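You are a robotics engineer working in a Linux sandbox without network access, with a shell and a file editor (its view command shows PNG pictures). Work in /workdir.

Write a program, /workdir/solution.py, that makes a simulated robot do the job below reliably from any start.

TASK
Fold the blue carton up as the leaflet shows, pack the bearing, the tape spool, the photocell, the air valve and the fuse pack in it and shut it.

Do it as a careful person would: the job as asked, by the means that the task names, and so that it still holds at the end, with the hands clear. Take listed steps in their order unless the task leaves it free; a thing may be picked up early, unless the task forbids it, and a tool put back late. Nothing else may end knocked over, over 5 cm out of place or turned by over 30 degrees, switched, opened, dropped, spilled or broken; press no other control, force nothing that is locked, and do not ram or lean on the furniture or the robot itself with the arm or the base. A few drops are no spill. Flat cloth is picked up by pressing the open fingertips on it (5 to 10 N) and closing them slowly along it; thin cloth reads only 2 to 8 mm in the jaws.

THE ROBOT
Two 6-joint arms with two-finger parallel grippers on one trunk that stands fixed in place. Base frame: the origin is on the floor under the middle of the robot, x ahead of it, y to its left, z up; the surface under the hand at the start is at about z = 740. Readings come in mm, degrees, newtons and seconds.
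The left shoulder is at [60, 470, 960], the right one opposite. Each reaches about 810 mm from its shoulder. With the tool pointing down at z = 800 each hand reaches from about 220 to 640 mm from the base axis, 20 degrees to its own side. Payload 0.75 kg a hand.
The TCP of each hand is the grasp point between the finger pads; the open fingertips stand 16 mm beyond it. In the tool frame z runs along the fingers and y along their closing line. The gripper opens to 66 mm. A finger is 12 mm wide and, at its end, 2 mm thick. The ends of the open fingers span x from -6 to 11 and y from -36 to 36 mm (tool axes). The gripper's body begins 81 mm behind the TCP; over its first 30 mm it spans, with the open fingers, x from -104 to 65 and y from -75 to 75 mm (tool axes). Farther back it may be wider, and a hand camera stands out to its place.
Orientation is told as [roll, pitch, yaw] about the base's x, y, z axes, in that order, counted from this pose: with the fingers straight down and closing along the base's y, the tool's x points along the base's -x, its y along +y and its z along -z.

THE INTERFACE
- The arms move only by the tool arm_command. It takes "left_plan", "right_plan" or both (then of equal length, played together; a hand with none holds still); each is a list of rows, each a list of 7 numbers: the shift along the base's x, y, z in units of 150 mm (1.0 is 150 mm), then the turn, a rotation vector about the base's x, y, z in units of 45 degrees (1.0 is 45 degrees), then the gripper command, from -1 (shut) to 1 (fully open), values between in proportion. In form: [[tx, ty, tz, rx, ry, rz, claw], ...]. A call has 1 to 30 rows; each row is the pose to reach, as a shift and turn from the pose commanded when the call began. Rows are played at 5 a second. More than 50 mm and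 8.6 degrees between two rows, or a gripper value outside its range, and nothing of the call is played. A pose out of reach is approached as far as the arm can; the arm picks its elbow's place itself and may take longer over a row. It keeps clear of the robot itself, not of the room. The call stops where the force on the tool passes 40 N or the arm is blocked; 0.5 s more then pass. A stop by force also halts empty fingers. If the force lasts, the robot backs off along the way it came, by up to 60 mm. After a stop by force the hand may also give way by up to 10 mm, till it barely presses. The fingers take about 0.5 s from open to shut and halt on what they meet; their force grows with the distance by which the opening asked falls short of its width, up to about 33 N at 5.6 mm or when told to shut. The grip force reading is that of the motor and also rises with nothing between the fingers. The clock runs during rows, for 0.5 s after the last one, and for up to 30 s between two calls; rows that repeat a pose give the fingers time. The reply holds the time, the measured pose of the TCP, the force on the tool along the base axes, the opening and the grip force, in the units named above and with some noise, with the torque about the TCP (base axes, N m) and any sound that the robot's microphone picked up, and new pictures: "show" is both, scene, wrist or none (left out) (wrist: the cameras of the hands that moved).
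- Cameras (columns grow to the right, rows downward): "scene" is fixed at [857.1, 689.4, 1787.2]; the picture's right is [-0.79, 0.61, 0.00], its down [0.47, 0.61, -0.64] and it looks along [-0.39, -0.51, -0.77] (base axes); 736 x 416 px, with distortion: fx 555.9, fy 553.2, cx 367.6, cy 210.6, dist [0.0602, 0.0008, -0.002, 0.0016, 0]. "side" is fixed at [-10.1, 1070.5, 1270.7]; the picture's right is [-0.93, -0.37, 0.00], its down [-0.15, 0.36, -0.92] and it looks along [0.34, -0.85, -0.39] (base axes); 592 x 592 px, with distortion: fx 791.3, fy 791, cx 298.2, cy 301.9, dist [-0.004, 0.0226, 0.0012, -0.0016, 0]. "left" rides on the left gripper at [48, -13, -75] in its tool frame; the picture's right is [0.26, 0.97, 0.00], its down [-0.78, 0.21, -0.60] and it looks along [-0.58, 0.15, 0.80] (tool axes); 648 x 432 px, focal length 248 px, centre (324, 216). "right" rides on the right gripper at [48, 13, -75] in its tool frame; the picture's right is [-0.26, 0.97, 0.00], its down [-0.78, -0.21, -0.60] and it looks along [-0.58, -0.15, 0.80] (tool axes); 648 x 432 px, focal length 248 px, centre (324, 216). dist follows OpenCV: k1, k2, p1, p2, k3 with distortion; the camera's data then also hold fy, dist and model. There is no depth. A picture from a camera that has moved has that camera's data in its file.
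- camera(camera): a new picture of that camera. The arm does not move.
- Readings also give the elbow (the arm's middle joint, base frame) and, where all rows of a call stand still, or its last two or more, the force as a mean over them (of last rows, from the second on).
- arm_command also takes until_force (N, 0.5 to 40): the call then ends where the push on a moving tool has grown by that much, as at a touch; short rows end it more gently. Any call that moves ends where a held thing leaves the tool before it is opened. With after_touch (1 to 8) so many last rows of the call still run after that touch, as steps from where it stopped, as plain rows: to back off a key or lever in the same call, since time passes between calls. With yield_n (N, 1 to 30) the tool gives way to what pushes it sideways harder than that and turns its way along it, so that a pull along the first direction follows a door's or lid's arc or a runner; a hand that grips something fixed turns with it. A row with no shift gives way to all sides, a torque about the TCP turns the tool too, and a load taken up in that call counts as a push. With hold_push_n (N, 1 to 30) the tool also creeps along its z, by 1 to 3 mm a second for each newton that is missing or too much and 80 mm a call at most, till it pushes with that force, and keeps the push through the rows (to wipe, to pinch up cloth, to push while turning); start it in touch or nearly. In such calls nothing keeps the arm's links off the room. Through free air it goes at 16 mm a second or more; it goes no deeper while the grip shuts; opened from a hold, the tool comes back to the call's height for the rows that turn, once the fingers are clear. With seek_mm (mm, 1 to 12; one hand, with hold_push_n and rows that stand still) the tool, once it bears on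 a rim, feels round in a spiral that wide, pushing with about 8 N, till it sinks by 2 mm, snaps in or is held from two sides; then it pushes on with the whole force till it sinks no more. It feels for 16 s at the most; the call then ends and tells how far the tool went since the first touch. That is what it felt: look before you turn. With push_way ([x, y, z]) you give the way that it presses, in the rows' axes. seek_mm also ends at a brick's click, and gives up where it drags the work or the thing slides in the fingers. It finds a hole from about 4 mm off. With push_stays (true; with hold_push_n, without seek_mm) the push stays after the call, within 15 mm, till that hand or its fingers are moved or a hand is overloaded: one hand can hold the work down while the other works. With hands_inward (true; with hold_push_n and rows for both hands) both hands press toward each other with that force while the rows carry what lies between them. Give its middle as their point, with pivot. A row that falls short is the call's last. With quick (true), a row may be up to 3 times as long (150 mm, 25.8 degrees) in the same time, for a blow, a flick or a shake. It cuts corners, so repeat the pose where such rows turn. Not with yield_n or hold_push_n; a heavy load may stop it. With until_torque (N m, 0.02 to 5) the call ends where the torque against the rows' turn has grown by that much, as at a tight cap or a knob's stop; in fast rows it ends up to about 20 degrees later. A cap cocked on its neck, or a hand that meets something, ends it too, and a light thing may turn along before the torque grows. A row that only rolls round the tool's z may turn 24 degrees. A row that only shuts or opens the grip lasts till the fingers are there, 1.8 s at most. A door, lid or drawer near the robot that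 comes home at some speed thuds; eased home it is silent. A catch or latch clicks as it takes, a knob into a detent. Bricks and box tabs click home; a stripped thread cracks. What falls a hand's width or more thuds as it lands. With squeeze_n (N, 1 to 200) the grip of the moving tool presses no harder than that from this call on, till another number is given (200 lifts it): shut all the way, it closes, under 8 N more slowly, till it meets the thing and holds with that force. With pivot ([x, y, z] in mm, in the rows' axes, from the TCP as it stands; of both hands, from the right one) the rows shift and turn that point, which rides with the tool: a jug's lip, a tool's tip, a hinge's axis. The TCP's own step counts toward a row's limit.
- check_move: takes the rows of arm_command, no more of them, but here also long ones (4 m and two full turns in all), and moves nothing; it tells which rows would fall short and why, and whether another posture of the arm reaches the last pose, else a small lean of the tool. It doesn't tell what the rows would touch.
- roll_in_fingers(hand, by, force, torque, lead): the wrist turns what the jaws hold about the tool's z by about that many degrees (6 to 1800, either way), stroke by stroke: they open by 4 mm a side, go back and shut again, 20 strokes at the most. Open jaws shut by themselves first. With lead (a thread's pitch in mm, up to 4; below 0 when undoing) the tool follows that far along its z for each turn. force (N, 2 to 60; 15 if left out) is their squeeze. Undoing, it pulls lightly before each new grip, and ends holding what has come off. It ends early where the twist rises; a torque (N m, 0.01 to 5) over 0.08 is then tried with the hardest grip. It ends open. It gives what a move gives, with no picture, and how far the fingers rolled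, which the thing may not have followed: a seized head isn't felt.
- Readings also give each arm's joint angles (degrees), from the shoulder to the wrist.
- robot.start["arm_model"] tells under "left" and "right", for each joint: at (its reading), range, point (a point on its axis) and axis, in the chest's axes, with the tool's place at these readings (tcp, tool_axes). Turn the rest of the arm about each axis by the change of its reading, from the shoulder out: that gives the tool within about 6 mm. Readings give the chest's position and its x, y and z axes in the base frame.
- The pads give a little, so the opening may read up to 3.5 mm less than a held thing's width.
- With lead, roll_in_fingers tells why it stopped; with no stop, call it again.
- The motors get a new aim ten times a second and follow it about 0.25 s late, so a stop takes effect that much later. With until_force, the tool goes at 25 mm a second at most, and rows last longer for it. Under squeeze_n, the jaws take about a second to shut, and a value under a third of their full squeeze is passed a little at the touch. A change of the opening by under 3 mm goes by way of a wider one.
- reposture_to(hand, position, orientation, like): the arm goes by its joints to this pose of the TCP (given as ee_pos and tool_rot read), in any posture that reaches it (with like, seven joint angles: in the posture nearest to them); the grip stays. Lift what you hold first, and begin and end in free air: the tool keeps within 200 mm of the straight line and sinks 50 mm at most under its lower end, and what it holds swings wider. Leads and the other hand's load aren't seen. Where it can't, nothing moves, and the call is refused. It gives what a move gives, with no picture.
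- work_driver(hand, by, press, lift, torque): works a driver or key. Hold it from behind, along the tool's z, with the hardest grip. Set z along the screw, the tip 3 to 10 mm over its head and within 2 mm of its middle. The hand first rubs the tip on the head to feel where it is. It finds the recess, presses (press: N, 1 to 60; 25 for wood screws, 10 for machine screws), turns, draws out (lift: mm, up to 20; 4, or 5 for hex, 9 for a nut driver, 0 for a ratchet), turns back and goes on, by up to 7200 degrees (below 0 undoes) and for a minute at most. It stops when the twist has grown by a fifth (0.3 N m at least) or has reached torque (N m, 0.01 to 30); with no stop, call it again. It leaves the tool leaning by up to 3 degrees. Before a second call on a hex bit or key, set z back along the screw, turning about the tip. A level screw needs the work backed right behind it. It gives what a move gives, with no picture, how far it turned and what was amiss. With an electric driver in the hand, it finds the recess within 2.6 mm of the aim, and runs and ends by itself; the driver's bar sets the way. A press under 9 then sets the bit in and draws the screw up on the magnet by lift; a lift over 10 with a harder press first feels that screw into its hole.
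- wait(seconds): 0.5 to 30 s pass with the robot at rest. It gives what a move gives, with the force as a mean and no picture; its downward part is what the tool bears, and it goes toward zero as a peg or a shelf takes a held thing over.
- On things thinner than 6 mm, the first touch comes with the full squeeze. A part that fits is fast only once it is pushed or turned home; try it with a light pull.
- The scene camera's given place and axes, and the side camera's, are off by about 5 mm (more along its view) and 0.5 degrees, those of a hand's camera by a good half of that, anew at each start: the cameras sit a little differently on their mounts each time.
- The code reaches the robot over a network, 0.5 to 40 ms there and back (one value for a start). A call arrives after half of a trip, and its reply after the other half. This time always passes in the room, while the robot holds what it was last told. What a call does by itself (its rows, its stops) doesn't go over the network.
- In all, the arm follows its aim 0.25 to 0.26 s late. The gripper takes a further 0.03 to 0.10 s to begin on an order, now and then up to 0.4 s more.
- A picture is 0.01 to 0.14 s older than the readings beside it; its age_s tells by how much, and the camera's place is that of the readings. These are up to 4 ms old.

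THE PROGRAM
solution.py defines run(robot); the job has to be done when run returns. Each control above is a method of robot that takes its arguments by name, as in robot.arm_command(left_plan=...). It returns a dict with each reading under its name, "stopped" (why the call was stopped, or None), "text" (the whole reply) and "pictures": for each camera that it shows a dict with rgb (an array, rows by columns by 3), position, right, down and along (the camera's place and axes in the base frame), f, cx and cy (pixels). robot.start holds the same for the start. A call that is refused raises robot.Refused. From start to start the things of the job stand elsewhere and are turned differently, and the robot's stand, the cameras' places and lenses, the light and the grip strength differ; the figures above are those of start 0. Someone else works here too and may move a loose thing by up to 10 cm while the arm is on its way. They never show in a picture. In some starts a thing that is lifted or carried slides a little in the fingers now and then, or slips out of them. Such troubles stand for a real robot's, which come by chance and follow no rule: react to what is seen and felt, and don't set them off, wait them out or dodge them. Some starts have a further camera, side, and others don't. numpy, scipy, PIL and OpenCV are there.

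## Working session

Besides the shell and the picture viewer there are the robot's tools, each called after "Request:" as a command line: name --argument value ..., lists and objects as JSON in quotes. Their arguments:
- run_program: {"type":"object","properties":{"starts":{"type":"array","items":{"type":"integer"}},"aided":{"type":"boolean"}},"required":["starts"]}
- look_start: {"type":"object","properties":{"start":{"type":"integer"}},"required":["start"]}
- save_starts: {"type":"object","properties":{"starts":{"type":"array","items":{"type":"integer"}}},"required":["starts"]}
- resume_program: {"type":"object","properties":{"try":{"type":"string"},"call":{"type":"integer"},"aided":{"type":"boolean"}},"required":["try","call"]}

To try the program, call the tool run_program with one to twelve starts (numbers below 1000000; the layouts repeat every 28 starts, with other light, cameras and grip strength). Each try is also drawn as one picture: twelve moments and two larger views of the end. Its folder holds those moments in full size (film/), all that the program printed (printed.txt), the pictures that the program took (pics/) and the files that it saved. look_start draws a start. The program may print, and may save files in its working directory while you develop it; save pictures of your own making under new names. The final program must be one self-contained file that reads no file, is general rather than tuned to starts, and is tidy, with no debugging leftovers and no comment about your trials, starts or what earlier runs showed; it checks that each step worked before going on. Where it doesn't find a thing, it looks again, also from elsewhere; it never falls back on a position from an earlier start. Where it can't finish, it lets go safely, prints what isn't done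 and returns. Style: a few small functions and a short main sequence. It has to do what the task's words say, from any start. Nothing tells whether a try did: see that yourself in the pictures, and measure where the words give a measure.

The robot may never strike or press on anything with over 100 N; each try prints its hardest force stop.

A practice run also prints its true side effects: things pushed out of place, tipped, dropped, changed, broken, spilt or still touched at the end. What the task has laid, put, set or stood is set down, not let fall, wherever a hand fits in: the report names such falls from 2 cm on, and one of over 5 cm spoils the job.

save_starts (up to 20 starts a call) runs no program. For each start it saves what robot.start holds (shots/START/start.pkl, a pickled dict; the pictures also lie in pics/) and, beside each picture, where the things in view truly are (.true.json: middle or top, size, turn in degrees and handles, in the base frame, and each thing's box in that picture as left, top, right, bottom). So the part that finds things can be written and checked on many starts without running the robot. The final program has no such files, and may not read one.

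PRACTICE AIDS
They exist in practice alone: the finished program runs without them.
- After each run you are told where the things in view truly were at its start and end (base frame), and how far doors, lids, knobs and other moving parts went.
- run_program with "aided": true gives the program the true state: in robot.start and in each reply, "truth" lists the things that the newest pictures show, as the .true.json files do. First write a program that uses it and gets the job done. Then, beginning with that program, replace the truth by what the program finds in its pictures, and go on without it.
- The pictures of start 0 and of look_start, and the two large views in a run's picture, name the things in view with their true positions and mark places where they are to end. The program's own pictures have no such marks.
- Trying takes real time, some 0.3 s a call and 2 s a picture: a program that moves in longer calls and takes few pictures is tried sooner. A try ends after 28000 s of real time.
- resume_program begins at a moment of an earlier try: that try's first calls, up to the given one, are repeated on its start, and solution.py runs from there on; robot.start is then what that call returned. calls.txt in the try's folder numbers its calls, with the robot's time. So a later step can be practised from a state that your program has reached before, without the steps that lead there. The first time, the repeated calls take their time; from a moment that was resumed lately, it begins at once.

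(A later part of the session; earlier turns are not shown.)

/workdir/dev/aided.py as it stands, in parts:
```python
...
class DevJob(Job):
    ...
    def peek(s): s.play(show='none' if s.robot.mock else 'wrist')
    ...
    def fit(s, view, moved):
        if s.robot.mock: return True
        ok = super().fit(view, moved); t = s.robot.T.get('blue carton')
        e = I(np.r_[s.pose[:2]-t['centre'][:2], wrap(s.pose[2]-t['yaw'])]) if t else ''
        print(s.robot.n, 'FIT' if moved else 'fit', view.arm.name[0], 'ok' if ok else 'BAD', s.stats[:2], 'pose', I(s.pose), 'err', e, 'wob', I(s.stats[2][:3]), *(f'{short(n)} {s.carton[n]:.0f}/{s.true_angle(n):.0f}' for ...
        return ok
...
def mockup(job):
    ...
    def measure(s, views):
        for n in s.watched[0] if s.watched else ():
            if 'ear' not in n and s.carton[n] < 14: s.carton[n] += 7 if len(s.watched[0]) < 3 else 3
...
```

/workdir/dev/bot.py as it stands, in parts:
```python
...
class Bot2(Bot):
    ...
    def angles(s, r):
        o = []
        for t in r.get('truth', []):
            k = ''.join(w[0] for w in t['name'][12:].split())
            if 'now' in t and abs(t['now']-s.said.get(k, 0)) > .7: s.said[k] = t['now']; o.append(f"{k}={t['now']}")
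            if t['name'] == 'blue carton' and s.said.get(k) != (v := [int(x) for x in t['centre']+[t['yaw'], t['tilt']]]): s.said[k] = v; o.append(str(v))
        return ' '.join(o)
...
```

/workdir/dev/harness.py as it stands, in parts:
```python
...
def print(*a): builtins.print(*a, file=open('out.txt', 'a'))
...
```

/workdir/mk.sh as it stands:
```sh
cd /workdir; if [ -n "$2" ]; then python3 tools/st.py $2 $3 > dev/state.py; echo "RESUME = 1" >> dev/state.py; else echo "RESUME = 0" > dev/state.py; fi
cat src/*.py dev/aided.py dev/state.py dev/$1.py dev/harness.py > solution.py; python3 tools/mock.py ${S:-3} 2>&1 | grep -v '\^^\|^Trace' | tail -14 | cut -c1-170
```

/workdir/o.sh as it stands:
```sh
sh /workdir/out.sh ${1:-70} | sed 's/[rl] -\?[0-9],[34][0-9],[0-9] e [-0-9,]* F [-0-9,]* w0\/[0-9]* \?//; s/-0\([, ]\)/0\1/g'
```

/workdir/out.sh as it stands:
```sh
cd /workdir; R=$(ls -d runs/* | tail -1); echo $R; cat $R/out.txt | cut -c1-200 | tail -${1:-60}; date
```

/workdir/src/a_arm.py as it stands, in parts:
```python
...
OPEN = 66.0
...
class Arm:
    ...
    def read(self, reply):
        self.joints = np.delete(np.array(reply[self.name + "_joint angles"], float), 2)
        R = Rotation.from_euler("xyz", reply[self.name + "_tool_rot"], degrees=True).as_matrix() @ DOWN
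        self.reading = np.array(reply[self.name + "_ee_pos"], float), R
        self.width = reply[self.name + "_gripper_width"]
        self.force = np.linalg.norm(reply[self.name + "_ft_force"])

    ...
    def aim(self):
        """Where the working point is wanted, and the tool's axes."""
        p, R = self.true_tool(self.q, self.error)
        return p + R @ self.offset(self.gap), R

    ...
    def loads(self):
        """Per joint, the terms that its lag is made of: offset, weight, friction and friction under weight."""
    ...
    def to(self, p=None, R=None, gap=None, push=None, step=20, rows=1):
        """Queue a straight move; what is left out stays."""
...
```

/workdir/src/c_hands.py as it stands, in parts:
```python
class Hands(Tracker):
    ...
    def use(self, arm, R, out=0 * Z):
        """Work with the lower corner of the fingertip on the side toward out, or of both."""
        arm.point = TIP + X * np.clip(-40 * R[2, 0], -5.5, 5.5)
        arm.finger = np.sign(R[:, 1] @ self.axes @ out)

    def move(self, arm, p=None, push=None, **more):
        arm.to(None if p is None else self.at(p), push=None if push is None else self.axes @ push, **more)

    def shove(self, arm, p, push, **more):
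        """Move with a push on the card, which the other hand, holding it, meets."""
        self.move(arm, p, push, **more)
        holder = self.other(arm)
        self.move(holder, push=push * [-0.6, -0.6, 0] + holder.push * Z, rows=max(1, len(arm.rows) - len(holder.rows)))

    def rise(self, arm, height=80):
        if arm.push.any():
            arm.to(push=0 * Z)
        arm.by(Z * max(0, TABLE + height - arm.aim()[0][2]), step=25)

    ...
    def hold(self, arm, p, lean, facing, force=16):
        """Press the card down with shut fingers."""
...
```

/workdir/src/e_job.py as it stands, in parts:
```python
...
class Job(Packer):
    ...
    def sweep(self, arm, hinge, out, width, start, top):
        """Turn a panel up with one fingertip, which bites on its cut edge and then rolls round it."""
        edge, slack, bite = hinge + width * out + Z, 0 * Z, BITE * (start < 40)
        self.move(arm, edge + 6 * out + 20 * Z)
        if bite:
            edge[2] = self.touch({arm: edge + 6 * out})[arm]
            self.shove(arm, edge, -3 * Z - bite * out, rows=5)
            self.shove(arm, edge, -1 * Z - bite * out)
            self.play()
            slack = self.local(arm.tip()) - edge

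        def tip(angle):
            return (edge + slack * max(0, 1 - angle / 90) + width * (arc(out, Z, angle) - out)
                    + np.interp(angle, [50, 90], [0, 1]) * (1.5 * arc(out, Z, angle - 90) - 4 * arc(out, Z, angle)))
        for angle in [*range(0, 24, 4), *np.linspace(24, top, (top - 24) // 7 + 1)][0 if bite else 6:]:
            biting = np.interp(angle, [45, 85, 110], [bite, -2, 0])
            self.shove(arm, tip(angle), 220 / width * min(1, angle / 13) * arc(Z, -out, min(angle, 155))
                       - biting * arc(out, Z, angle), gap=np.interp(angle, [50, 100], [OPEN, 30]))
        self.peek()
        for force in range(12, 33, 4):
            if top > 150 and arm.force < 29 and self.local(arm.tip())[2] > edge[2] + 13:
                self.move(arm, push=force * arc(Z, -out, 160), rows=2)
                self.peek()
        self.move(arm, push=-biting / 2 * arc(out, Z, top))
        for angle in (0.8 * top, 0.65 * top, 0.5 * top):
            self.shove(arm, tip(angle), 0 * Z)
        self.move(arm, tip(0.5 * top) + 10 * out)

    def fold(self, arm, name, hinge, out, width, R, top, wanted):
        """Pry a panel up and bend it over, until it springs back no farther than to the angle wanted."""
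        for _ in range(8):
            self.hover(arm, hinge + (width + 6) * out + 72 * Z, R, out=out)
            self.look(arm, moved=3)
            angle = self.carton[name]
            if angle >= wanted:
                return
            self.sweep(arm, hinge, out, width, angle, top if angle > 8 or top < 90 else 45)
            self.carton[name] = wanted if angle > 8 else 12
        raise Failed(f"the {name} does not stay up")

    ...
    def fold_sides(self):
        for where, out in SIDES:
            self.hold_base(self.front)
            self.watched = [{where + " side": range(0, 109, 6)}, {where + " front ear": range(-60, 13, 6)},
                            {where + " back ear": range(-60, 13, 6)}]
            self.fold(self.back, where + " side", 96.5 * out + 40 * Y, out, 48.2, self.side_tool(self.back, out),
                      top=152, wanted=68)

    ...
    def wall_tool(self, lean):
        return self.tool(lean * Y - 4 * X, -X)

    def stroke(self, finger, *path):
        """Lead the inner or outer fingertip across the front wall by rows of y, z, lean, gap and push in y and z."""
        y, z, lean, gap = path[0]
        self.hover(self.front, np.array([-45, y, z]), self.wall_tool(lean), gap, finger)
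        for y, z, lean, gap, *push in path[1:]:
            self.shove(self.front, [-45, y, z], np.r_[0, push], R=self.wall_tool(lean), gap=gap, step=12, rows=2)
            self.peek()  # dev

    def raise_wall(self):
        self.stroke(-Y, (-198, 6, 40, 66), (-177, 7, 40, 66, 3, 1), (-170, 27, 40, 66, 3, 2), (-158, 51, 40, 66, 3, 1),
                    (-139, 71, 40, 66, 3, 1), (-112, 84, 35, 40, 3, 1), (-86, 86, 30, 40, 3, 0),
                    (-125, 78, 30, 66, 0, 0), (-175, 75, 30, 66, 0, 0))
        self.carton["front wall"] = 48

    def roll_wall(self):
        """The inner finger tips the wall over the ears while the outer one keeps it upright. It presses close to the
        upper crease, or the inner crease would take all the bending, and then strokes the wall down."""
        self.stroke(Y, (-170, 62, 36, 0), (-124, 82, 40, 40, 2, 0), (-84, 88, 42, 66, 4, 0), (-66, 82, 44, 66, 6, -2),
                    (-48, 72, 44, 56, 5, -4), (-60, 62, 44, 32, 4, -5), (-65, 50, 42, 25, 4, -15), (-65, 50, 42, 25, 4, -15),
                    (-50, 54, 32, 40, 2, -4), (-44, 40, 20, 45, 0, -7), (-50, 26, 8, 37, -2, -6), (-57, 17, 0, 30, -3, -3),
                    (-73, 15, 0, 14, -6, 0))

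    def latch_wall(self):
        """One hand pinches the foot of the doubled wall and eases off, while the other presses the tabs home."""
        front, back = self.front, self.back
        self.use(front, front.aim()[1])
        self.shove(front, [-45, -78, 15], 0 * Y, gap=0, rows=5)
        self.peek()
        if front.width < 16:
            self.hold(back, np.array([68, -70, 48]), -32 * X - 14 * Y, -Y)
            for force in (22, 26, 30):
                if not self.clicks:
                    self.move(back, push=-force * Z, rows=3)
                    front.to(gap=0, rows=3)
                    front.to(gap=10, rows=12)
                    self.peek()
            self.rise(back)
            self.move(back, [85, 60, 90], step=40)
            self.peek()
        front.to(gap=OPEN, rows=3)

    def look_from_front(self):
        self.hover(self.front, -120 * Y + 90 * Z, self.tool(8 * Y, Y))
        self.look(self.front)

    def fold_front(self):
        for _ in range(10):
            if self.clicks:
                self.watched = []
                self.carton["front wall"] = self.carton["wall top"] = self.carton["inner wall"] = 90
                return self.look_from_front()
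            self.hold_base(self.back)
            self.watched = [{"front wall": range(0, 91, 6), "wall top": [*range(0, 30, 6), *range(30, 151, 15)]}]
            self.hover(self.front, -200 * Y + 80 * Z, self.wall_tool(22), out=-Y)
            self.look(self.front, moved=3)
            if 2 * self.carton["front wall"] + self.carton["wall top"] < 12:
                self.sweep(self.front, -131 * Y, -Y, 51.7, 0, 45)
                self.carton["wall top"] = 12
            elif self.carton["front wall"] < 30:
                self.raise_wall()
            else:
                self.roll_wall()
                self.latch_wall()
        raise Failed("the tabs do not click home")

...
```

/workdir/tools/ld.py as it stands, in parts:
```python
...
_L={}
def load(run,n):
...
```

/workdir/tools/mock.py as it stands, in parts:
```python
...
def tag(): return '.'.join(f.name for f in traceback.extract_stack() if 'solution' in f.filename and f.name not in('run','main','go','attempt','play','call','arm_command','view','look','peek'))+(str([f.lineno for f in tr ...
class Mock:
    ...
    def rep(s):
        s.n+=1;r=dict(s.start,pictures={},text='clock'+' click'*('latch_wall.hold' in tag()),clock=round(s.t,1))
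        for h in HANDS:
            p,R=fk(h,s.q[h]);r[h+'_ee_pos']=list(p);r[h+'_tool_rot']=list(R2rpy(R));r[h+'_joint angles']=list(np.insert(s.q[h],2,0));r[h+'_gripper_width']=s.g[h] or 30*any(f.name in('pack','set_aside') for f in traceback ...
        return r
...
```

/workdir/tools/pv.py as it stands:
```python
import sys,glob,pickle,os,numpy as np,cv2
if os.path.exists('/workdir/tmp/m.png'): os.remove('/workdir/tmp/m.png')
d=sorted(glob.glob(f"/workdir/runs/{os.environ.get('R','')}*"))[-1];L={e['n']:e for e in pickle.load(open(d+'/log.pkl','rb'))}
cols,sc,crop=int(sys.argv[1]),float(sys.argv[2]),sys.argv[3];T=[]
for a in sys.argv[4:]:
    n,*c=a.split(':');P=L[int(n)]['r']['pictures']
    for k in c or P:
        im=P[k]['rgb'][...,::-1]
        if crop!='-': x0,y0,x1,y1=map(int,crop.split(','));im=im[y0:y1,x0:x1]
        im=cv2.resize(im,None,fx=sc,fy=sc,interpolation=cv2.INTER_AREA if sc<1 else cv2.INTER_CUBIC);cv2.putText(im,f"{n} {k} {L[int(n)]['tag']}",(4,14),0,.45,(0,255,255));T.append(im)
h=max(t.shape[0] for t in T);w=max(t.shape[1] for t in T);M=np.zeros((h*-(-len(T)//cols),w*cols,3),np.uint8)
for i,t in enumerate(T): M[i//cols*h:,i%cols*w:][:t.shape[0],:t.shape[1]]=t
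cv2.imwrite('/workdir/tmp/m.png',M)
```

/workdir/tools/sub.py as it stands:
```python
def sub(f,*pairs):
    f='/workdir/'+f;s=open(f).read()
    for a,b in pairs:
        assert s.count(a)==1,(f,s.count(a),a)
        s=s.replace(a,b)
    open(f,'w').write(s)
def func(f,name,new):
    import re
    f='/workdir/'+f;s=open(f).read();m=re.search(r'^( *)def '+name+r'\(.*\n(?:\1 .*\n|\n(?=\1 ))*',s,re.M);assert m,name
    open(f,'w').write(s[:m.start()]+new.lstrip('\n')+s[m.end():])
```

```bash
cd /workdir && grep -l "click" runs/*/out.txt | tr '\n' ' '; echo; cat > tools/ck.py <<'EOF'
import pickle,glob,sys,numpy as np
for d in sorted(glob.glob('/workdir/runs/0[4-9]*/log.pkl')):
    if int(d.split('/')[3][:3])<int(sys.argv[1]): continue
    T={};o=[];last=None
    try: L=pickle.load(open(d,'rb'))
    except Exception: continue
    for e in L:
        for t in e['r'].get('truth',[]) or []: T[t['name'][12:]]=t.get('now')
        ck='click' in e['r'].get('text','')
        if (e['r']['pictures'] or ck) and all(T.get(k) is not None for k in ('front wall','wall top','inner wall')):
            f,w,i=(T[k] for k in ('front wall','wall top','inner wall'));A=np.radians(np.cumsum([f,w,i]));Lg=np.array([48,6.7,49.4])
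            if (w+i>155 and f>80 and (last is None or abs(np.array([f,w,i])-last).max()>1.5) and e['n']>0) or ck:
                last=np.array([f,w,i]);g=[(round(e['r'][h+'_gripper_width']),round(e['r'][h+'_gripper_force'])) for h in('left','right') if 3<e['r'].get(h+'_gripper_width',0)<40]
                o.append(f"{e['n']}:{f:.0f}/{w:.0f}/{i:.0f} ({-81.6-Lg@np.cos(A):.1f},{1.5+Lg@np.sin(A):.1f}){g[0] if g else ''}{' CLICK'*ck}")
    if o: print(d.split('/')[3],*o[:9],sep='; ')
EOF
python3 tools/ck.py 40 | cut -c1-420; R=079_start32 python3 tools/pv.py 2 0.8 - 110:left 141:left
```

```text
runs/035_start3/out.txt runs/066_start3/out.txt runs/070_start30/out.txt runs/076_start30/out.txt runs/078_start48/out.txt 
040_start3; 136:90/79/100 (-74.2,1.4)
041_start3; 137:90/79/100 (-74.2,1.4)
042_start3; 125:90/79/100 (-74.1,1.5)
044_start3; 128:90/79/100 (-74.1,1.5)
045_start3; 128:90/79/100 (-74.1,1.5)
046_start3; 138:90/79/100 (-74.2,1.3)
060_start20; 76:91/51/124 (-72.2,4.4)(16, 18); 77:91/58/121 (-75.3,3.6)(9, 22); 80:90/60/120 (-75.3,3.4)(8, 22)
060_start3; 80:91/58/122 (-75.3,3.6)(12, 33); 84:90/60/119 (-75.3,3.4)(8, 22)
060_start8; 98:91/58/121 (-75.3,3.6)(12, 22); 102:90/60/119 (-75.3,3.4)(8, 23)
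061_start3; 81:91/58/121 (-75.3,3.5)(8, 22); 86:88/48/108 (-56.6,9.6)
065_start3; 90:88/85/75 (-57.7,4.5)(32, 2); 91:89/88/76 (-60.5,3.1)(31, 4); 92:90/68/112 (-75.4,2.5)(12, 18); 93:90/71/109 (-75.4,2.2)(10, 33); 95:90/69/111 (-75.3,2.5)(8, 26); 97:90/76/104 (-75.4,1.7)(8, 27)
066_start3; 85:90/76/104 (-75.4,1.8)(8, 22); 86:90/76/102 (-74.1,1.7); 89:90/89/90 (-74.2,0.2) CLICK
067_start3; 126:89/89/90 (-74.2,0.3)
068_start3; 133:89/89/90 (-74.1,0.3)
069_start29; 102:90/61/118 (-75.3,3.3)(8, 33)
069_start30; 99:90/65/115 (-75.4,2.9)(8, 19)
069_start33; 119:90/60/119 (-75.3,3.3)(8, 22)
070_start30; 95:91/57/122 (-75.2,3.7)(8, 24); 98:91/59/120 (-75.3,3.5)(8, 24)
071_start30; 96:91/59/121 (-75.3,3.5)(8, 24); 100:90/60/119 (-75.2,3.4)(8, 24)
072_start30; 96:90/46/124 (-68.5,5.3)(14, 3); 97:91/53/124 (-73.5,4.1)(9, 22); 98:91/58/121 (-75.3,3.6)(9, 20); 100:90/46/121 (-65.7,6.1)(15, 3); 101:91/52/124 (-72.9,4.3)(9, 24); 102:91/58/121 (-75.4,3.6)(9, 23); 104:90/48/119 (-65.1,6.1)(15, 3); 105:91/53/124 (-72.9,4.2)(9, 19); 106:91/58/121 (-75.3,3.5)(9, 18)
073_start30; 99:90/60/119 (-75.3,3.4)(8, 24); 100:89/72/102 (-69.7,2.7)(14, 0); 101:90/70/105 (-71.1,2.6)(12, 13); 105:90/70/110 (-75.4,2.4)(9, 24)
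074_start30; 99:90/60/119 (-75.3,3.4)(8, 24); 101:90/64/115 (-75.3,3.0)(9, 10); 102:90/69/111 (-75.4,2.5)(9, 7); 103:90/70/110 (-75.4,2.4)(9, 4)
076_start30; 109:88/74/82 (-55.4,7.3)(31, 1); 110:89/76/94 (-66.3,2.8)(16, 6); 111:90/70/110 (-75.4,2.3)(8, 20); 114:90/91/90 (-75.3,0.0)(9, 3) CLICK
079_start32; 140:89/85/80 (-61.8,3.0)(18, 25); 141:89/80/88 (-64.2,2.9)(17, 20)
```

View /workdir/tmp/m.png

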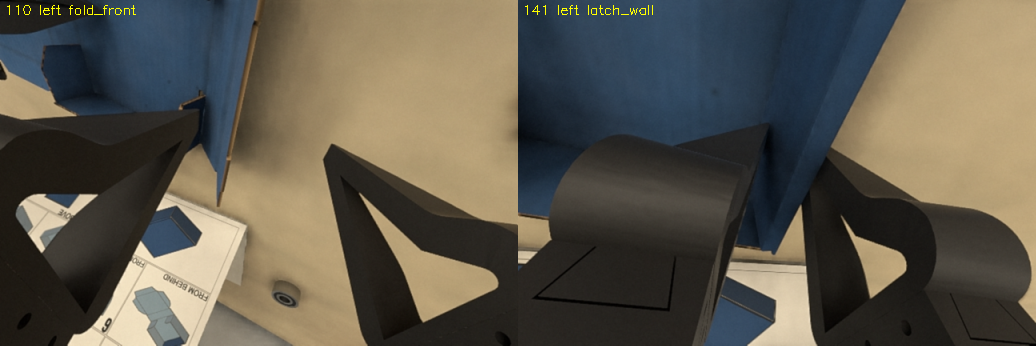

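```bash
cd /workdir && cat > dev/i5.py <<'EOF'
def main(j):
    if j.robot.mock: mockup(j)
    f=j.front
    j.shove(f,[-45,-57,9],-3*Y,R=j.wall_tool(-10),gap=36,rows=2); j.peek()
    j.use(f,f.aim()[1])
    j.shove(f,[-45,-76,9],-3*Y,gap=0,rows=5); j.peek()
    for lean in (0,-10,0,-10,0,-10):
        j.shove(f,[-45,-78,9],-3*Y,R=j.wall_tool(lean),rows=4); j.peek()
    f.to(gap=10,rows=12); j.peek()
EOF
S=4 sh mk.sh i5 079_start32 139
```

```text
ok 148 calls 13 s
```

Request:
resume_program --try "079_start32" --call 139 --aided true

```text
start 32: the program ran to its end; ended at 347 s after 9 calls; force stops 0; side effects: kit box is still touched; kit box front is still touched; kit box inner is still touched; picture: runs/080_start32/film.png
truly, at the start (base frame, mm): blue carton middle [401.0, 98.0, 741.0], turned 163.0 degrees; bearing middle [708.0, 277.0, 749.0], turned -125.0 degrees; blue carton inside top [400.0, 96.0, 743.0], turned 163.0 degrees; tape spool middle [293.0, 454.0, 749.0], turned -105.0 degrees; photocell middle [347.0, 334.0, 749.0], turned -14.0 degrees; air valve middle [329.0, -356.0, 750.0], turned -23.0 degrees; fuse pack middle [429.0, -330.0, 749.0], turned 23.0 degrees; blue carton lid middle [339.0, -99.0, 741.0], turned to 0.0 degrees (shut 90.0, open 0.0); blue carton right front ear middle [317.0, 236.0, 741.0], turned to -0.0 degrees (shut 90.0, open 0.0); blue carton lid flap middle [311.0, -191.0, 741.0], turned to 0.0 degrees (shut 90.0, open 0.0); blue carton back wall middle [369.0, -3.0, 741.0], turned to -0.0 degrees (shut 90.0, open 0.0); blue carton right lid wing middle [233.0, -70.0, 741.0], turned to 0.0 degrees (shut 90.0, open 0.0); blue carton inner wall middle [448.0, 250.0, 741.0], turned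 to 0.0 degrees (shut 90.0, open 0.0); blue carton wall top middle [440.0, 225.0, 741.0], turned to -0.0 degrees (shut 90.0, open 0.0); blue carton left lid wing middle [444.0, -135.0, 741.0], turned to 0.0 degrees (shut 90.0, open 0.0); blue carton front wall middle [432.0, 199.0, 741.0], turned to -0.0 degrees (shut 90.0, open 0.0)
truly, at the end (base frame, mm): blue carton middle [397.0, 13.0, 741.0], turned 178.0 degrees; bearing middle [708.0, 277.0, 749.0], turned -125.0 degrees; blue carton inside top [397.0, 12.0, 743.0], turned 178.0 degrees; tape spool middle [293.0, 454.0, 749.0], turned -105.0 degrees; photocell middle [347.0, 334.0, 749.0], turned -14.0 degrees; air valve middle [324.0, -404.0, 750.0], turned -22.0 degrees; fuse pack middle [426.0, -391.0, 749.0], turned 24.0 degrees; blue carton left front ear middle [467.0, 89.0, 765.0], turned to 90.0 degrees (shut 90.0, open 0.0); blue carton inner wall middle [400.0, 88.0, 767.0], turned to 100.4 degrees (shut 90.0, open 0.0); blue carton front wall middle [400.0, 95.0, 766.0], turned to 90.5 degrees (shut 90.0, open 0.0); blue carton wall top middle [400.0, 91.0, 790.0], turned to 80.0 degrees (shut 90.0, open 0.0); blue carton back wall middle [393.0, -92.0, 742.0], turned to 0.2 degrees (shut 90.0, open 0.0); blue carton right back ear middle [325.0, -62.0, 765.0], turned to 90.0 degrees (shut 90.0, open 0.0); blue carton left back ear middle [464.0, -68.0, 765.0], turned to 88.8 degrees (shut 90.0, open 0.0); blue carton left side middle [493.0, 10.0, 766.0], turned to 90.0 degrees (shut 90.0, open 0.0); blue carton right side middle [301.0, 17.0, 766.0], turned to 91.5 degrees (shut 90.0, open 0.0)
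truly, parts that move: blue carton lid turns from 90 (shut) to 0 (open) degrees: 0 at the start, 0 to 0 on the way, 0 at the end; blue carton right front ear turns from 90 (shut) to 0 (open) degrees: -0 at the start, -0 to 89.6 on the way, 89.6 at the end; blue carton lid flap turns from 90 (shut) to 0 (open) degrees: 0 at the start, 0 to 0 on the way, 0 at the end; blue carton back wall turns from 90 (shut) to 0 (open) degrees: -0 at the start, -0 to 0.4 on the way, 0.2 at the end; blue carton right lid wing turns from 90 (shut) to 0 (open) degrees: 0 at the start, 0 to 0 on the way, 0 at the end; blue carton inner wall turns from 90 (shut) to 0 (open) degrees: 0 at the start, 0 to 109.9 on the way, 100.4 at the end; blue carton wall top turns from 90 (shut) to 0 (open) degrees: -0 at the start, -0 to 97.8 on the way, 80 at the end; blue carton left lid wing turns from 90 (shut) to 0 (open) degrees: 0 at the start, 0 to 0 on the way, 0 at the end
```

```bash
cd /workdir && sh o.sh 50; python3 tools/ck.py 80
```

```text
runs/080_start32
140 main l -46,-56,11 e -1,1,2 F 9,-6,5 w36/1 iw=58 fw=89
141 main l -48,-78,14 e -3,-2,5 F 2,0,15 w11/31 [397, 13, 741, 178, 0] iw=110 fw=90 wt=70
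142 main l -48,-77,14 e -3,1,5 F -8,10,-4 w8/22
143 main l -48,-78,13 e -3,0,4 F 9,-10,7 w10/28 iw=101 wt=80
143    !! heard: click, click
144 main l -48,-78,12 e -3,0,3 F -9,11,-2 w8/22
145 main l -47,-79,12 e -2,-1,3 F 12,-10,7 w11/28
146 main l -47,-78,11 e -2,0,2 F -11,12,-3 w8/22
147 main l -47,-79,11 e -2,-1,2 F 11,-10,3 w10/28 [397, 13, 742, 178, 0]
148 main l -47,-80,11 e -2,-2,2 F 7,-6,5 w12/7 [397, 13, 741, 178, 0]
clock 346.9
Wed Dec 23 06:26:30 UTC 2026
080_start32; 140:89/98/58 (-54.8,4.1)(36, 1); 141:90/70/110 (-75.4,2.3)(11, 31); 143:90/80/101 (-75.4,1.3)(10, 28) CLICK
```

```bash
cd /workdir && cat > tmp/e.py <<'EOF'
import pickle,glob,numpy as np
for d in sorted(glob.glob('runs/0[67][0-9]_*/log.pkl')):
    if d[5:8] not in('069','077','078','064','067'): continue
    L=pickle.load(open(d,'rb'));o=[];cur=[]
    for e in L[1:]:
        if e['tag']=='sweep' and e['r']['pictures']:
            st=pickle.loads(e['state']);h=[a['name'] for a in st['arms'] if a['gap']>5]
            T={t['name'][12:]:t.get('now') for t in e['r'].get('truth',[])}
            m=max([v for k,v in T.items() if v and ('side' in k or 'wing' in k)]+[0])
            if h and m>125: cur.append(f"{np.linalg.norm(e['r'][h[0]+'_ft_force']):.0f}:{m:.0f}"+'!'*bool(e['r']['stopped']))
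        elif cur: o.append(' '.join(cur));cur=[]
    print(d[5:17],' | '.join(o))
EOF
python3 tmp/e.py; cat tools/ld.py
```

```text
064_start3/l 
067_start3/l 
069_start29/ 26:144 20:150 11:156 14:159 16:160 19:161 21:161 | 11:138 14:143 15:147 18:150 19:157 25:158 29:158
069_start30/ 25:144 21:151 15:159 14:160 17:161 20:161 22:161 | 13:138 12:143 18:146 18:150 16:158 24:159 25:159
069_start32/ 
069_start33/ 23:144 21:150 11:158 13:159 16:160 18:160 20:161 | 12:139 15:143 17:146 18:149 21:157 24:157 29:158
078_start32/ 24:144 23:150 12:158 14:159 17:160 20:161 23:161 | 11:138 14:143 17:146 19:150 20:158 25:158 29:158
078_start35/ 30:145 | 10:137 13:144 18:147 19:152 21:159 25:160 28:160
078_start48/ 29:146 20:153 12:159 15:160 17:161 20:161 21:161 | 8:138 13:143 18:146 19:149 18:158 22:158 29:159
078_start51/ 28:145 23:151 16:159 20:160 21:161 24:161 26:161 | 11:137 13:142 17:145 20:148 19:153 24:158 28:158
import pickle,glob,sys,numpy as np
exec(''.join(open(f).read() for f in sorted(glob.glob('/workdir/src/*.py'))))
np.set_printoptions(precision=2,suppress=True,linewidth=200)
_L={}
def load(run,n):
    if run not in _L: _L[run]={e['n']:e for e in pickle.load(open(f'/workdir/runs/{run}/log.pkl','rb'))}
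    e=_L[run][n]
    class R: start=e['last']
    j=Job(R);d=pickle.loads(e['state']);j.__dict__.update(d['job']);j.carton.angles=d['angles'];j.place(j.pose);j.T=d['T']
    for p,v in zip(j.parts,d['parts']): p.place,p.yaw=v
    for a,v in zip(j.arms,d['arms']): a.__dict__.update(v);a.read(e['last'])
    return j,[View(e['r'],a) for a in j.arms if a.name in e['r']['pictures']]+([View(e['r'])] if 'scene' in e['r']['pictures'] else [])
```

```bash
cd /workdir && cat > tmp/e.py <<'EOF'
exec(open('tools/sub.py').read())
func('src/e_job.py','raise_wall','''
    def raise_wall(self):
        self.stroke(-Y, (-198, 6, 40, 66), (-179, 7, 40, 66, 2, 0), (-172, 27, 40, 66, 2, 1), (-160, 51, 40, 66, 2, 1),
                    (-140, 70, 40, 66, 2, 1), (-112, 82, 35, 40, 3, 1), (-76, 82, 30, 40, 3, 0),
                    (-125, 78, 30, 66, 0, 0), (-175, 75, 30, 66, 0, 0))
        self.carton["front wall"] = 48
''')
func('src/e_job.py','roll_wall','''
    def roll_wall(self):
        """The inner finger tips the wall over the ears while the outer one keeps it upright. It presses close to the
        upper crease, or the inner crease would take all the bending, and then strokes the wall down."""
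        self.stroke(Y, (-170, 62, 36, 0), (-124, 78, 44, 40, 1, 0), (-88, 80, 48, 66, 3, 0), (-66, 77, 48, 66, 6, -2),
                    (-48, 69, 46, 55, 5, -4), (-60, 61, 44, 33, 4, -5), (-65, 50, 42, 25, 4, -15), (-65, 50, 42, 25, 4, -15),
                    (-50, 54, 32, 40, 2, -4), (-44, 40, 20, 45, 0, -7), (-50, 26, 8, 37, -2, -6), (-57, 17, 0, 32, -3, -3),
                    (-58, 8, -10, 36, -3, 0))
''')
func('src/e_job.py','latch_wall','''
    def latch_wall(self):
        """One hand pinches the foot of the doubled wall, rocks and eases off, while the other presses the tabs home."""
        front, back = self.front, self.back

        def rock(*leans):
            for lean in leans:
                self.move(front, [-45, -78, 8], -2 * Y, R=self.wall_tool(lean), gap=0, rows=4)
        self.use(front, front.aim()[1])
        rock(-10, 0, -10, 0)
        self.peek()
        if front.width < 16:
            self.hold(back, np.array([68, -70, 48]), -32 * X - 14 * Y, -Y)
            for force in (22, 26, 30):
                self.move(back, push=-force * Z, rows=3)
                rock(0, -8)
                front.to(gap=12, rows=10)
                self.peek()
                if self.clicks:
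                    break
            self.rise(back)
            self.move(back, [85, 60, 90], step=40)
            self.peek()
        front.to(gap=OPEN, push=0 * Z, rows=3)
''')
sub('src/e_job.py',('''range(0, 91, 6), "wall top": [*range(0, 30, 6), *range(30, 151, 15)]}''','''range(0, 61, 3), "wall top": [*range(0, 31, 5), 45, 85, 100]}'''),
 ('arm.force < 29','arm.force < 34'),('wanted=68','wanted=76'),('''            self.peek()  # dev

    def raise_wall''','''
    def raise_wall'''))
EOF
python3 tmp/e.py; cat > tmp/t.py <<'EOF'
exec(open('tools/ld.py').read())
import time
load('079_start32',110)
for n,e in _L['079_start32'].items():
    if e['tag']=='fold_front':
        j,v=load('079_start32',n);j.watched=[{"front wall": range(0, 61, 3), "wall top": [*range(0, 31, 5), 45, 85, 100]}]
        t=time.time();j.measure(v);a=j.carton.angles[1:4].copy();ok=j.fit(v[0],3)
        print(n,a,ok,j.stats[:2],j.carton.angles[1:4],[j.T['blue carton '+k]['now'] for k in('front wall','wall top','inner wall')],round(time.time()-t,1))
EOF
python3 tmp/t.py; S=23 sh mk.sh i3 078_start51 96
```

```text
83 [ 0.   15.   -0.01] True (111, 110) [-1.03 14.18 -0.01] [0.6, 6.0, 8.9] 0.8
92 [ 3.   85.   -0.01] True (117, 89) [ 0.79 80.12 -0.01] [34.3, 8.7, 11.5] 0.8
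101 [24.   45.   -0.01] True (140, 135) [22.25 47.69 -0.01] [37.0, 8.7, 11.5] 0.8
110 [27.   45.   -0.01] True (119, 111) [28.02 42.43 -0.01] [38.4, 8.7, 11.5] 0.8
119 [36.   30.   -0.01] True (119, 108) [33.69 34.99 -0.01] [39.8, 8.7, 11.5] 0.7
128 [36.   30.   -0.01] True (113, 90) [36.01 34.77 -0.01] [41.0, 8.7, 11.5] 0.7
142 [ 45.   100.    -0.01] True (58, 57) [47.37 98.04 -0.01] [50.2, 55.1, 43.6] 0.7
ok 106 calls 39 s
```

```bash
cd /workdir && cat > tmp/e.py <<'EOF'
exec(open('tools/sub.py').read())
sub('src/e_job.py',('''(-175, 75, 30, 66, 0, 0))
        self.carton["front wall"] = 48
''','''(-195, 85, 30, 66, 0, 0))
        self.carton["front wall"] = 48
'''),('''            elif self.carton["front wall"] < 30:
                self.raise_wall()
            else:
''','''            else:
                self.raise_wall()
'''),('if front.width < 16:','if 5 < front.width < 16:'),('''        for _ in range(10):
            if self.clicks:''','''        for _ in range(8):
            if self.clicks:'''))
EOF
python3 tmp/e.py; S=23 sh mk.sh i3 078_start51 96
```

```text
FAILED [('fold_front', 1117)]the tabs do not click home
```

Request:
resume_program --try "078_start51" --call 96 --aided true

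```text
start 51: the program ran to its end; ended at 327 s after 10 calls; force stops 0; side effects: none; picture: runs/081_start51/film.png
truly, at the start (base frame, mm): blue carton middle [477.0, -56.0, 741.0], turned -175.0 degrees; bearing middle [450.0, 419.0, 749.0], turned 63.0 degrees; blue carton inside top [478.0, -57.0, 743.0], turned -175.0 degrees; tape spool middle [703.0, 198.0, 749.0], turned -156.0 degrees; photocell middle [653.0, 113.0, 749.0], turned 179.0 degrees; air valve middle [540.0, -524.0, 750.0], turned 96.0 degrees; fuse pack middle [384.0, -483.0, 749.0], turned 37.0 degrees; blue carton right back ear middle [367.0, -171.0, 741.0], turned to 0.0 degrees (shut 90.0, open 0.0); blue carton right lid wing middle [386.0, -274.0, 741.0], turned to 0.0 degrees (shut 90.0, open 0.0); blue carton back wall middle [487.0, -161.0, 741.0], turned to -0.0 degrees (shut 90.0, open 0.0); blue carton lid middle [496.0, -261.0, 741.0], turned to 0.0 degrees (shut 90.0, open 0.0); blue carton right side middle [357.0, -67.0, 741.0], turned to 0.0 degrees (shut 90.0, open 0.0); blue carton lid flap middle [505.0, -357.0, 741.0], turned to 0.0 degrees (shut 90.0, open 0.0); blue carton left back ear middle [607.0, -150.0, 741.0], turned to 0.0 degrees (shut 90.0, open 0.0); blue carton left lid wing middle [606.0, -254.0, 741.0], turned to 0.0 degrees (shut 90.0, open 0.0); blue carton right front ear middle [348.0, 40.0, 741.0], turned to -0.0 degrees (shut 90.0, open 0.0)
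truly, at the end (base frame, mm): blue carton middle [404.0, 5.0, 741.0], turned 178.0 degrees; bearing middle [450.0, 419.0, 749.0], turned 63.0 degrees; blue carton inside top [404.0, 3.0, 743.0], turned 178.0 degrees; tape spool middle [703.0, 198.0, 749.0], turned -156.0 degrees; photocell middle [653.0, 113.0, 749.0], turned 179.0 degrees; air valve middle [540.0, -524.0, 750.0], turned 96.0 degrees; fuse pack middle [384.0, -483.0, 749.0], turned 37.0 degrees; blue carton wall top middle [406.0, 84.0, 789.0], turned to 93.5 degrees (shut 90.0, open 0.0); blue carton left front ear middle [473.0, 82.0, 765.0], turned to 89.6 degrees (shut 90.0, open 0.0); blue carton right front ear middle [340.0, 85.0, 765.0], turned to 89.6 degrees (shut 90.0, open 0.0); blue carton front wall middle [406.0, 87.0, 766.0], turned to 89.4 degrees (shut 90.0, open 0.0); blue carton inner wall middle [406.0, 80.0, 765.0], turned to 85.6 degrees (shut 90.0, open 0.0); blue carton right side middle [308.0, 8.0, 766.0], turned to 91.6 degrees (shut 90.0, open 0.0); blue carton left side middle [500.0, 2.0, 766.0], turned to 90.3 degrees (shut 90.0, open 0.0); blue carton right back ear middle [333.0, -71.0, 765.0], turned to 89.4 degrees (shut 90.0, open 0.0); blue carton left back ear middle [471.0, -76.0, 765.0], turned to 88.2 degrees (shut 90.0, open 0.0)
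truly, parts that move: blue carton right back ear turns from 90 (shut) to 0 (open) degrees: 0 at the start, -78.8 to 172 on the way, 89.4 at the end; blue carton right lid wing turns from 90 (shut) to 0 (open) degrees: 0 at the start, 0 to 0 on the way, 0 at the end; blue carton back wall turns from 90 (shut) to 0 (open) degrees: -0 at the start, -0 to 0.6 on the way, 0.3 at the end; blue carton lid turns from 90 (shut) to 0 (open) degrees: 0 at the start, -0.2 to 0 on the way, -0.1 at the end; blue carton right side turns from 90 (shut) to 0 (open) degrees: 0 at the start, 0 to 161.4 on the way, 91.6 at the end; blue carton lid flap turns from 90 (shut) to 0 (open) degrees: 0 at the start, 0 to 0.1 on the way, 0.1 at the end; blue carton left back ear turns from 90 (shut) to 0 (open) degrees: 0 at the start, -63.2 to 171.3 on the way, 88.2 at the end; blue carton left lid wing turns from 90 (shut) to 0 (open) degrees: 0 at the start, 0 to 1.1 on the way, 1 at the end
```

```bash
cd /workdir && sh o.sh 50; python3 tools/ck.py 81
```

```text
runs/081_start51
96 STEP 5 fold the front wall over them 287.9
97 fold_front l 0,-201,80 e 0,-1,0 F -4,2,-1 w66/0 iw=1 wt=1 fw=8
97 FIT l ok (120, 119) pose 399,8,179 err 2,-4,-1 wob 0,0,0 fw 7/8 wt 0/1
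98 latch_wall l -45,-88,93 e  F -9,6,-4 w61/1
99 latch_wall l -41,-73,36 e  F 1,0,1 w26/4
99    !! stopped in row 30 (left hand): the held thing left the tool; the commanded pose is now the measured one
100 latch_wall l -47,-78,10 e -2,0,2 F -10,13,-3 w8/28 [398, 12, 741, 179, 0] lfe=90 fw=90 iw=101 wt=80
100    !! heard: click, click
101 hold r 69,-69,90 e 1,1,-3 F 3,12,1 w0/25
102 hold r 68,-71,52 e 0,-1,0 F 1,4,21 w0/25
103 latch_wall r 67,-71,50 e -1,-1,-2 F 0,-1,27 w0/25 l -51,-85,7 e -6,-7,-1 F 8,-10,3 w12/1 [402, 17, 742, 179, 0] rfe=90 iw=86 wt=95
104 latch_wall r 68,-70,59 e -17,-130,-31 F -2,-8,-4 w0/25 [402, 17, 741, 179, 0]
104    !! right hand out of reach, approached as far as the arm can: row 2 (row 2: the arm would meet the other arm; short by 5.0 mm and 0.0 degrees)
Could not fold the front wall over them: out of reach
105 let_go l -51,-86,120 e -1,-2,0 F 1,0,-4 w66/0
106 let_go r 69,-72,130 e 1,-2,10 F -1,-1,-5 w66/0
GAVE UP
clock 326.8
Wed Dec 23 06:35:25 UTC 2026
081_start51; 100:90/80/101 (-75.4,1.4)(8, 28) CLICK; 103:90/95/86 (-75.3,-0.4)(12, 1)
```

```bash
cd /workdir && cat > tmp/e.py <<'EOF'
exec(open('tools/sub.py').read())
func('src/e_job.py','latch_wall','''
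    def latch_wall(self):
        """One hand pinches the foot of the doubled wall and rocks the tabs into their slots. It eases off while the
        other hand presses them home."""
        front, back = self.front, self.back
        self.use(front, front.aim()[1])
        for lean in (-10, 0, -10, 0):
            self.move(front, [-45, -78, 8], -2 * Y, R=self.wall_tool(lean), gap=0, rows=4)
        self.peek()
        if 5 < front.width < 16:
            self.hold(back, np.array([68, -70, 48]), -32 * X - 14 * Y, -Y)
            for force in (22, 26, 30):
                self.move(back, push=-force * Z, rows=3)
                front.to(gap=0, push=0 * Z, rows=3)
                front.to(gap=10, rows=12)
                self.peek()
                if self.clicks:
                    break
            self.move(back, push=0 * Z)
            self.move(back, [85, -60, 80])
            self.move(back, [85, 60, 90], step=40)
            self.peek()
        front.to(gap=OPEN, push=0 * Z, rows=3)
''')
sub('tools/mock.py',("s.g[h] or 30*any(f.name in('pack','set_aside') for f in traceback.extract_stack())","s.g[h] or 30*any(f.name in('pack','set_aside') for f in traceback.extract_stack()) or 8*('latch' in tag())"))
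EOF
python3 tmp/e.py; S=20 sh mk.sh i3 078_start48 91
```

```text
ok 100 calls 36 s
```

Request:
resume_program --try "078_start48" --call 91 --aided true

```text
start 48: the program ran to its end; ended at 316 s after 9 calls; force stops 0; side effects: none; picture: runs/082_start48/film.png
truly, at the start (base frame, mm): blue carton middle [381.0, -75.0, 741.0], turned 8.0 degrees; bearing middle [306.0, 415.0, 749.0], turned -148.0 degrees; blue carton inside top [381.0, -73.0, 743.0], turned 8.0 degrees; tape spool middle [399.0, 375.0, 749.0], turned -29.0 degrees; photocell middle [541.0, 328.0, 749.0], turned -20.0 degrees; air valve middle [288.0, -320.0, 750.0], turned 106.0 degrees; fuse pack middle [400.0, -410.0, 749.0], turned -151.0 degrees; blue carton left side middle [262.0, -92.0, 741.0], turned to 0.0 degrees (shut 90.0, open 0.0); blue carton left front ear middle [277.0, -199.0, 741.0], turned to -0.0 degrees (shut 90.0, open 0.0); blue carton front wall middle [396.0, -180.0, 741.0], turned to -0.0 degrees (shut 90.0, open 0.0); blue carton wall top middle [400.0, -207.0, 741.0], turned to -0.0 degrees (shut 90.0, open 0.0); blue carton lid flap middle [338.0, 224.0, 741.0], turned to 0.0 degrees (shut 90.0, open 0.0); blue carton lid middle [352.0, 129.0, 741.0], turned to 0.0 degrees (shut 90.0, open 0.0); blue carton inner wall middle [404.0, -233.0, 741.0], turned to 0.0 degrees (shut 90.0, open 0.0); blue carton left lid wing middle [242.0, 116.0, 741.0], turned to 0.0 degrees (shut 90.0, open 0.0); blue carton left back ear middle [247.0, 12.0, 741.0], turned to 0.0 degrees (shut 90.0, open 0.0)
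truly, at the end (base frame, mm): blue carton middle [408.0, -12.0, 741.0], turned -1.0 degrees; bearing middle [306.0, 415.0, 749.0], turned -148.0 degrees; blue carton inside top [408.0, -11.0, 743.0], turned -1.0 degrees; tape spool middle [399.0, 375.0, 749.0], turned -29.0 degrees; photocell middle [541.0, 328.0, 749.0], turned -20.0 degrees; air valve middle [288.0, -320.0, 750.0], turned 106.0 degrees; fuse pack middle [400.0, -410.0, 749.0], turned -151.0 degrees; blue carton wall top middle [406.0, -91.0, 789.0], turned to 94.7 degrees (shut 90.0, open 0.0); blue carton front wall middle [406.0, -94.0, 766.0], turned to 89.4 degrees (shut 90.0, open 0.0); blue carton left back ear middle [340.0, 66.0, 765.0], turned to 92.4 degrees (shut 90.0, open 0.0); blue carton inner wall middle [407.0, -87.0, 765.0], turned to 84.4 degrees (shut 90.0, open 0.0); blue carton left side middle [312.0, -10.0, 766.0], turned to 91.4 degrees (shut 90.0, open 0.0); blue carton left front ear middle [340.0, -89.0, 765.0], turned to 89.6 degrees (shut 90.0, open 0.0); blue carton right front ear middle [474.0, -92.0, 766.0], turned to 89.6 degrees (shut 90.0, open 0.0); blue carton back wall middle [410.0, 94.0, 741.0], turned to -0.0 degrees (shut 90.0, open 0.0); blue carton right side middle [504.0, -14.0, 766.0], turned to 90.0 degrees (shut 90.0, open 0.0)
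truly, parts that move: blue carton left side turns from 90 (shut) to 0 (open) degrees: 0 at the start, 0 to 161.2 on the way, 91.4 at the end; blue carton left front ear turns from 90 (shut) to 0 (open) degrees: -0 at the start, -78.8 to 170.1 on the way, 89.6 at the end; blue carton front wall turns from 90 (shut) to 0 (open) degrees: -0 at the start, -0.1 to 90.5 on the way, 89.4 at the end; blue carton wall top turns from 90 (shut) to 0 (open) degrees: -0 at the start, -0.1 to 94.9 on the way, 94.7 at the end; blue carton lid flap turns from 90 (shut) to 0 (open) degrees: 0 at the start, 0 to 0 on the way, -0 at the end; blue carton lid turns from 90 (shut) to 0 (open) degrees: 0 at the start, -0.2 to 0 on the way, -0.1 at the end; blue carton inner wall turns from 90 (shut) to 0 (open) degrees: 0 at the start, 0 to 103.2 on the way, 84.4 at the end; blue carton left lid wing turns from 90 (shut) to 0 (open) degrees: 0 at the start, 0 to 0 on the way, 0 at the end
```

```bash
cd /workdir && sh o.sh 50; S=2 sh mk.sh i3 070_start30 93
```

```text
runs/082_start48
91 STEP 5 fold the front wall over them 276.8
92 fold_front r 0,-201,80 e 0,-1,0 F -1,3,-3 w66/0 iw=6 wt=11
92 FIT r ok (119, 118) pose 404,-9,-1 err -1,3,0 wob 0,0,0 fw -1/0 wt 16/11
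93 latch_wall r -44,-80,93 e  F -9,5,-3 w56/1 
94 latch_wall r -42,-71,46 e  F 3,-4,11 w30/6 
95 latch_wall r -47,-77,13 e -2,1,5 F -7,8,2 w8/33 [406, -11, 741, -1, 0] rfe=90 iw=103 fw=90 wt=77
96 hold l 70,-69,92 e 2,1,-1 F 2,10,2 w0/26
97 hold l 70,-70,52 e 2,0,0 F 0,-3,22 w0/26
98 latch_wall r -47,-79,14 e -2,-1,6 F 2,-2,-4 w10/4 l 70,-70,50 e 2,0,-2 F 1,0,27 w0/26 [408, -12, 742, -1, 0] iw=84 wt=95
98    !! heard: click, click
99 latch_wall l 84,60,90 e -1,0,0 F -3,-7,-3 w0/26
100 look_from_front r 0,-120,89 e 0,0,-1 F 4,-4,2 w66/0 [408, -12, 741, -1, 0]
100 FIT r ok (297, 278) pose 406,-11,-1 err -2,1,0 wob 0,0,-0
DONE
clock 315.6
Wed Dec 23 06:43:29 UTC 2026
ok 102 calls 36 s
```

Request:
resume_program --try "070_start30" --call 93 --aided true

```text
start 30: the program ran to its end; ended at 323 s after 9 calls; force stops 0; side effects: none; picture: runs/083_start30/film.png
truly, at the start (base frame, mm): blue carton middle [472.0, -19.0, 741.0], turned 176.0 degrees; bearing middle [397.0, 380.0, 749.0], turned 101.0 degrees; blue carton inside top [472.0, -21.0, 743.0], turned 176.0 degrees; tape spool middle [360.0, 251.0, 749.0], turned -11.0 degrees; photocell middle [446.0, 300.0, 749.0], turned 140.0 degrees; air valve middle [291.0, -270.0, 750.0], turned 82.0 degrees; fuse pack middle [600.0, -373.0, 749.0], turned -105.0 degrees; blue carton right back ear middle [344.0, -115.0, 741.0], turned to 0.0 degrees (shut 90.0, open 0.0); blue carton right lid wing middle [347.0, -220.0, 741.0], turned to 0.0 degrees (shut 90.0, open 0.0); blue carton right side middle [351.0, -10.0, 741.0], turned to 0.0 degrees (shut 90.0, open 0.0); blue carton back wall middle [464.0, -124.0, 741.0], turned to -0.0 degrees (shut 90.0, open 0.0); blue carton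 right front ear middle [359.0, 97.0, 741.0], turned to -0.0 degrees (shut 90.0, open 0.0); blue carton lid middle [457.0, -225.0, 741.0], turned to 0.0 degrees (shut 90.0, open 0.0); blue carton inner wall middle [483.0, 141.0, 741.0], turned to 0.0 degrees (shut 90.0, open 0.0); blue carton wall top middle [481.0, 114.0, 741.0], turned to -0.0 degrees (shut 90.0, open 0.0); blue carton front wall middle [479.0, 87.0, 741.0], turned to -0.0 degrees (shut 90.0, open 0.0)
truly, at the end (base frame, mm): blue carton middle [404.0, 14.0, 741.0], turned 180.0 degrees; bearing middle [397.0, 380.0, 749.0], turned 101.0 degrees; blue carton inside top [404.0, 13.0, 743.0], turned 180.0 degrees; tape spool middle [360.0, 251.0, 749.0], turned -11.0 degrees; photocell middle [446.0, 300.0, 749.0], turned 140.0 degrees; air valve middle [331.0, -398.0, 750.0], turned 81.0 degrees; fuse pack middle [600.0, -373.0, 749.0], turned -105.0 degrees; blue carton wall top middle [404.0, 93.0, 789.0], turned to 94.8 degrees (shut 90.0, open 0.0); blue carton right back ear middle [335.0, -64.0, 765.0], turned to 90.6 degrees (shut 90.0, open 0.0); blue carton front wall middle [404.0, 96.0, 766.0], turned to 89.4 degrees (shut 90.0, open 0.0); blue carton inner wall middle [404.0, 89.0, 765.0], turned to 84.3 degrees (shut 90.0, open 0.0); blue carton right side middle [308.0, 14.0, 766.0], turned to 91.4 degrees (shut 90.0, open 0.0); blue carton right front ear middle [338.0, 93.0, 765.0], turned to 89.6 degrees (shut 90.0, open 0.0); blue carton left front ear middle [472.0, 93.0, 766.0], turned to 89.6 degrees (shut 90.0, open 0.0); blue carton back wall middle [404.0, -92.0, 741.0], turned to -0.0 degrees (shut 90.0, open 0.0); blue carton left side middle [501.0, 14.0, 766.0], turned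 to 89.8 degrees (shut 90.0, open 0.0)
truly, parts that move: blue carton right back ear turns from 90 (shut) to 0 (open) degrees: 0 at the start, 0 to 90.6 on the way, 90.6 at the end; blue carton right lid wing turns from 90 (shut) to 0 (open) degrees: 0 at the start, 0 to 0 on the way, 0 at the end; blue carton right side turns from 90 (shut) to 0 (open) degrees: 0 at the start, 0 to 91.9 on the way, 91.4 at the end; blue carton back wall turns from 90 (shut) to 0 (open) degrees: -0 at the start, -0 to 0.2 on the way, -0 at the end; blue carton right front ear turns from 90 (shut) to 0 (open) degrees: -0 at the start, -0 to 96 on the way, 89.6 at the end; blue carton lid turns from 90 (shut) to 0 (open) degrees: 0 at the start, 0 to 0 on the way, 0 at the end; blue carton inner wall turns from 90 (shut) to 0 (open) degrees: 0 at the start, 0 to 100.6 on the way, 84.3 at the end; blue carton wall top turns from 90 (shut) to 0 (open) degrees: -0 at the start, -0 to 95 on the way, 94.8 at the end
```

```bash
cd /workdir && sh o.sh 50; S=7 sh mk.sh i3 078_start35 73
```

```text
runs/083_start30
93 STEP 5 fold the front wall over them 284.6
94 fold_front l 0,-200,79 e 0,0,-1 F -4,2,-3 w66/0 iw=14 wt=6
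94 FIT l ok (115, 114) pose 399,11,181 err -1,-2,0 wob 0,0,0 fw -2/0 wt 21/6
95 latch_wall l -44,-90,94 e  F -8,4,-6 w61/1
96 latch_wall l -42,-74,35 e  F 1,-3,10 w25/4
97 latch_wall l -46,-78,12 e -1,0,4 F -6,10,-1 w8/24 [401, 12, 741, -180, 0] lfe=90 iw=101 fw=90 wt=80
97    !! heard: click, click
98 hold r 69,-69,93 e 1,1,0 F 3,12,0 w0/19
99 hold r 69,-71,53 e 1,-1,1 F 0,-4,22 w0/19
100 latch_wall r 69,-70,51 e 1,0,-1 F 2,2,26 w0/19 l -47,-80,13 e -2,-2,5 F -1,1,-3 w10/4 [404, 15, 742, 180, 0] rfe=90 iw=84 wt=95
101 latch_wall r 83,60,90 e -2,0,0 F -3,-8,-3 w0/19 [404, 14, 742, 180, 0]
102 look_from_front l 0,-120,91 e 0,0,1 F 6,-4,2 w66/0 [404, 14, 741, 180, 0]
102 FIT l ok (265, 245) pose 403,13,180 err -1,-1,0 wob 0,0,-0
DONE
clock 323.1
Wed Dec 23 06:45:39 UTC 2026
ok 82 calls 37 s
```

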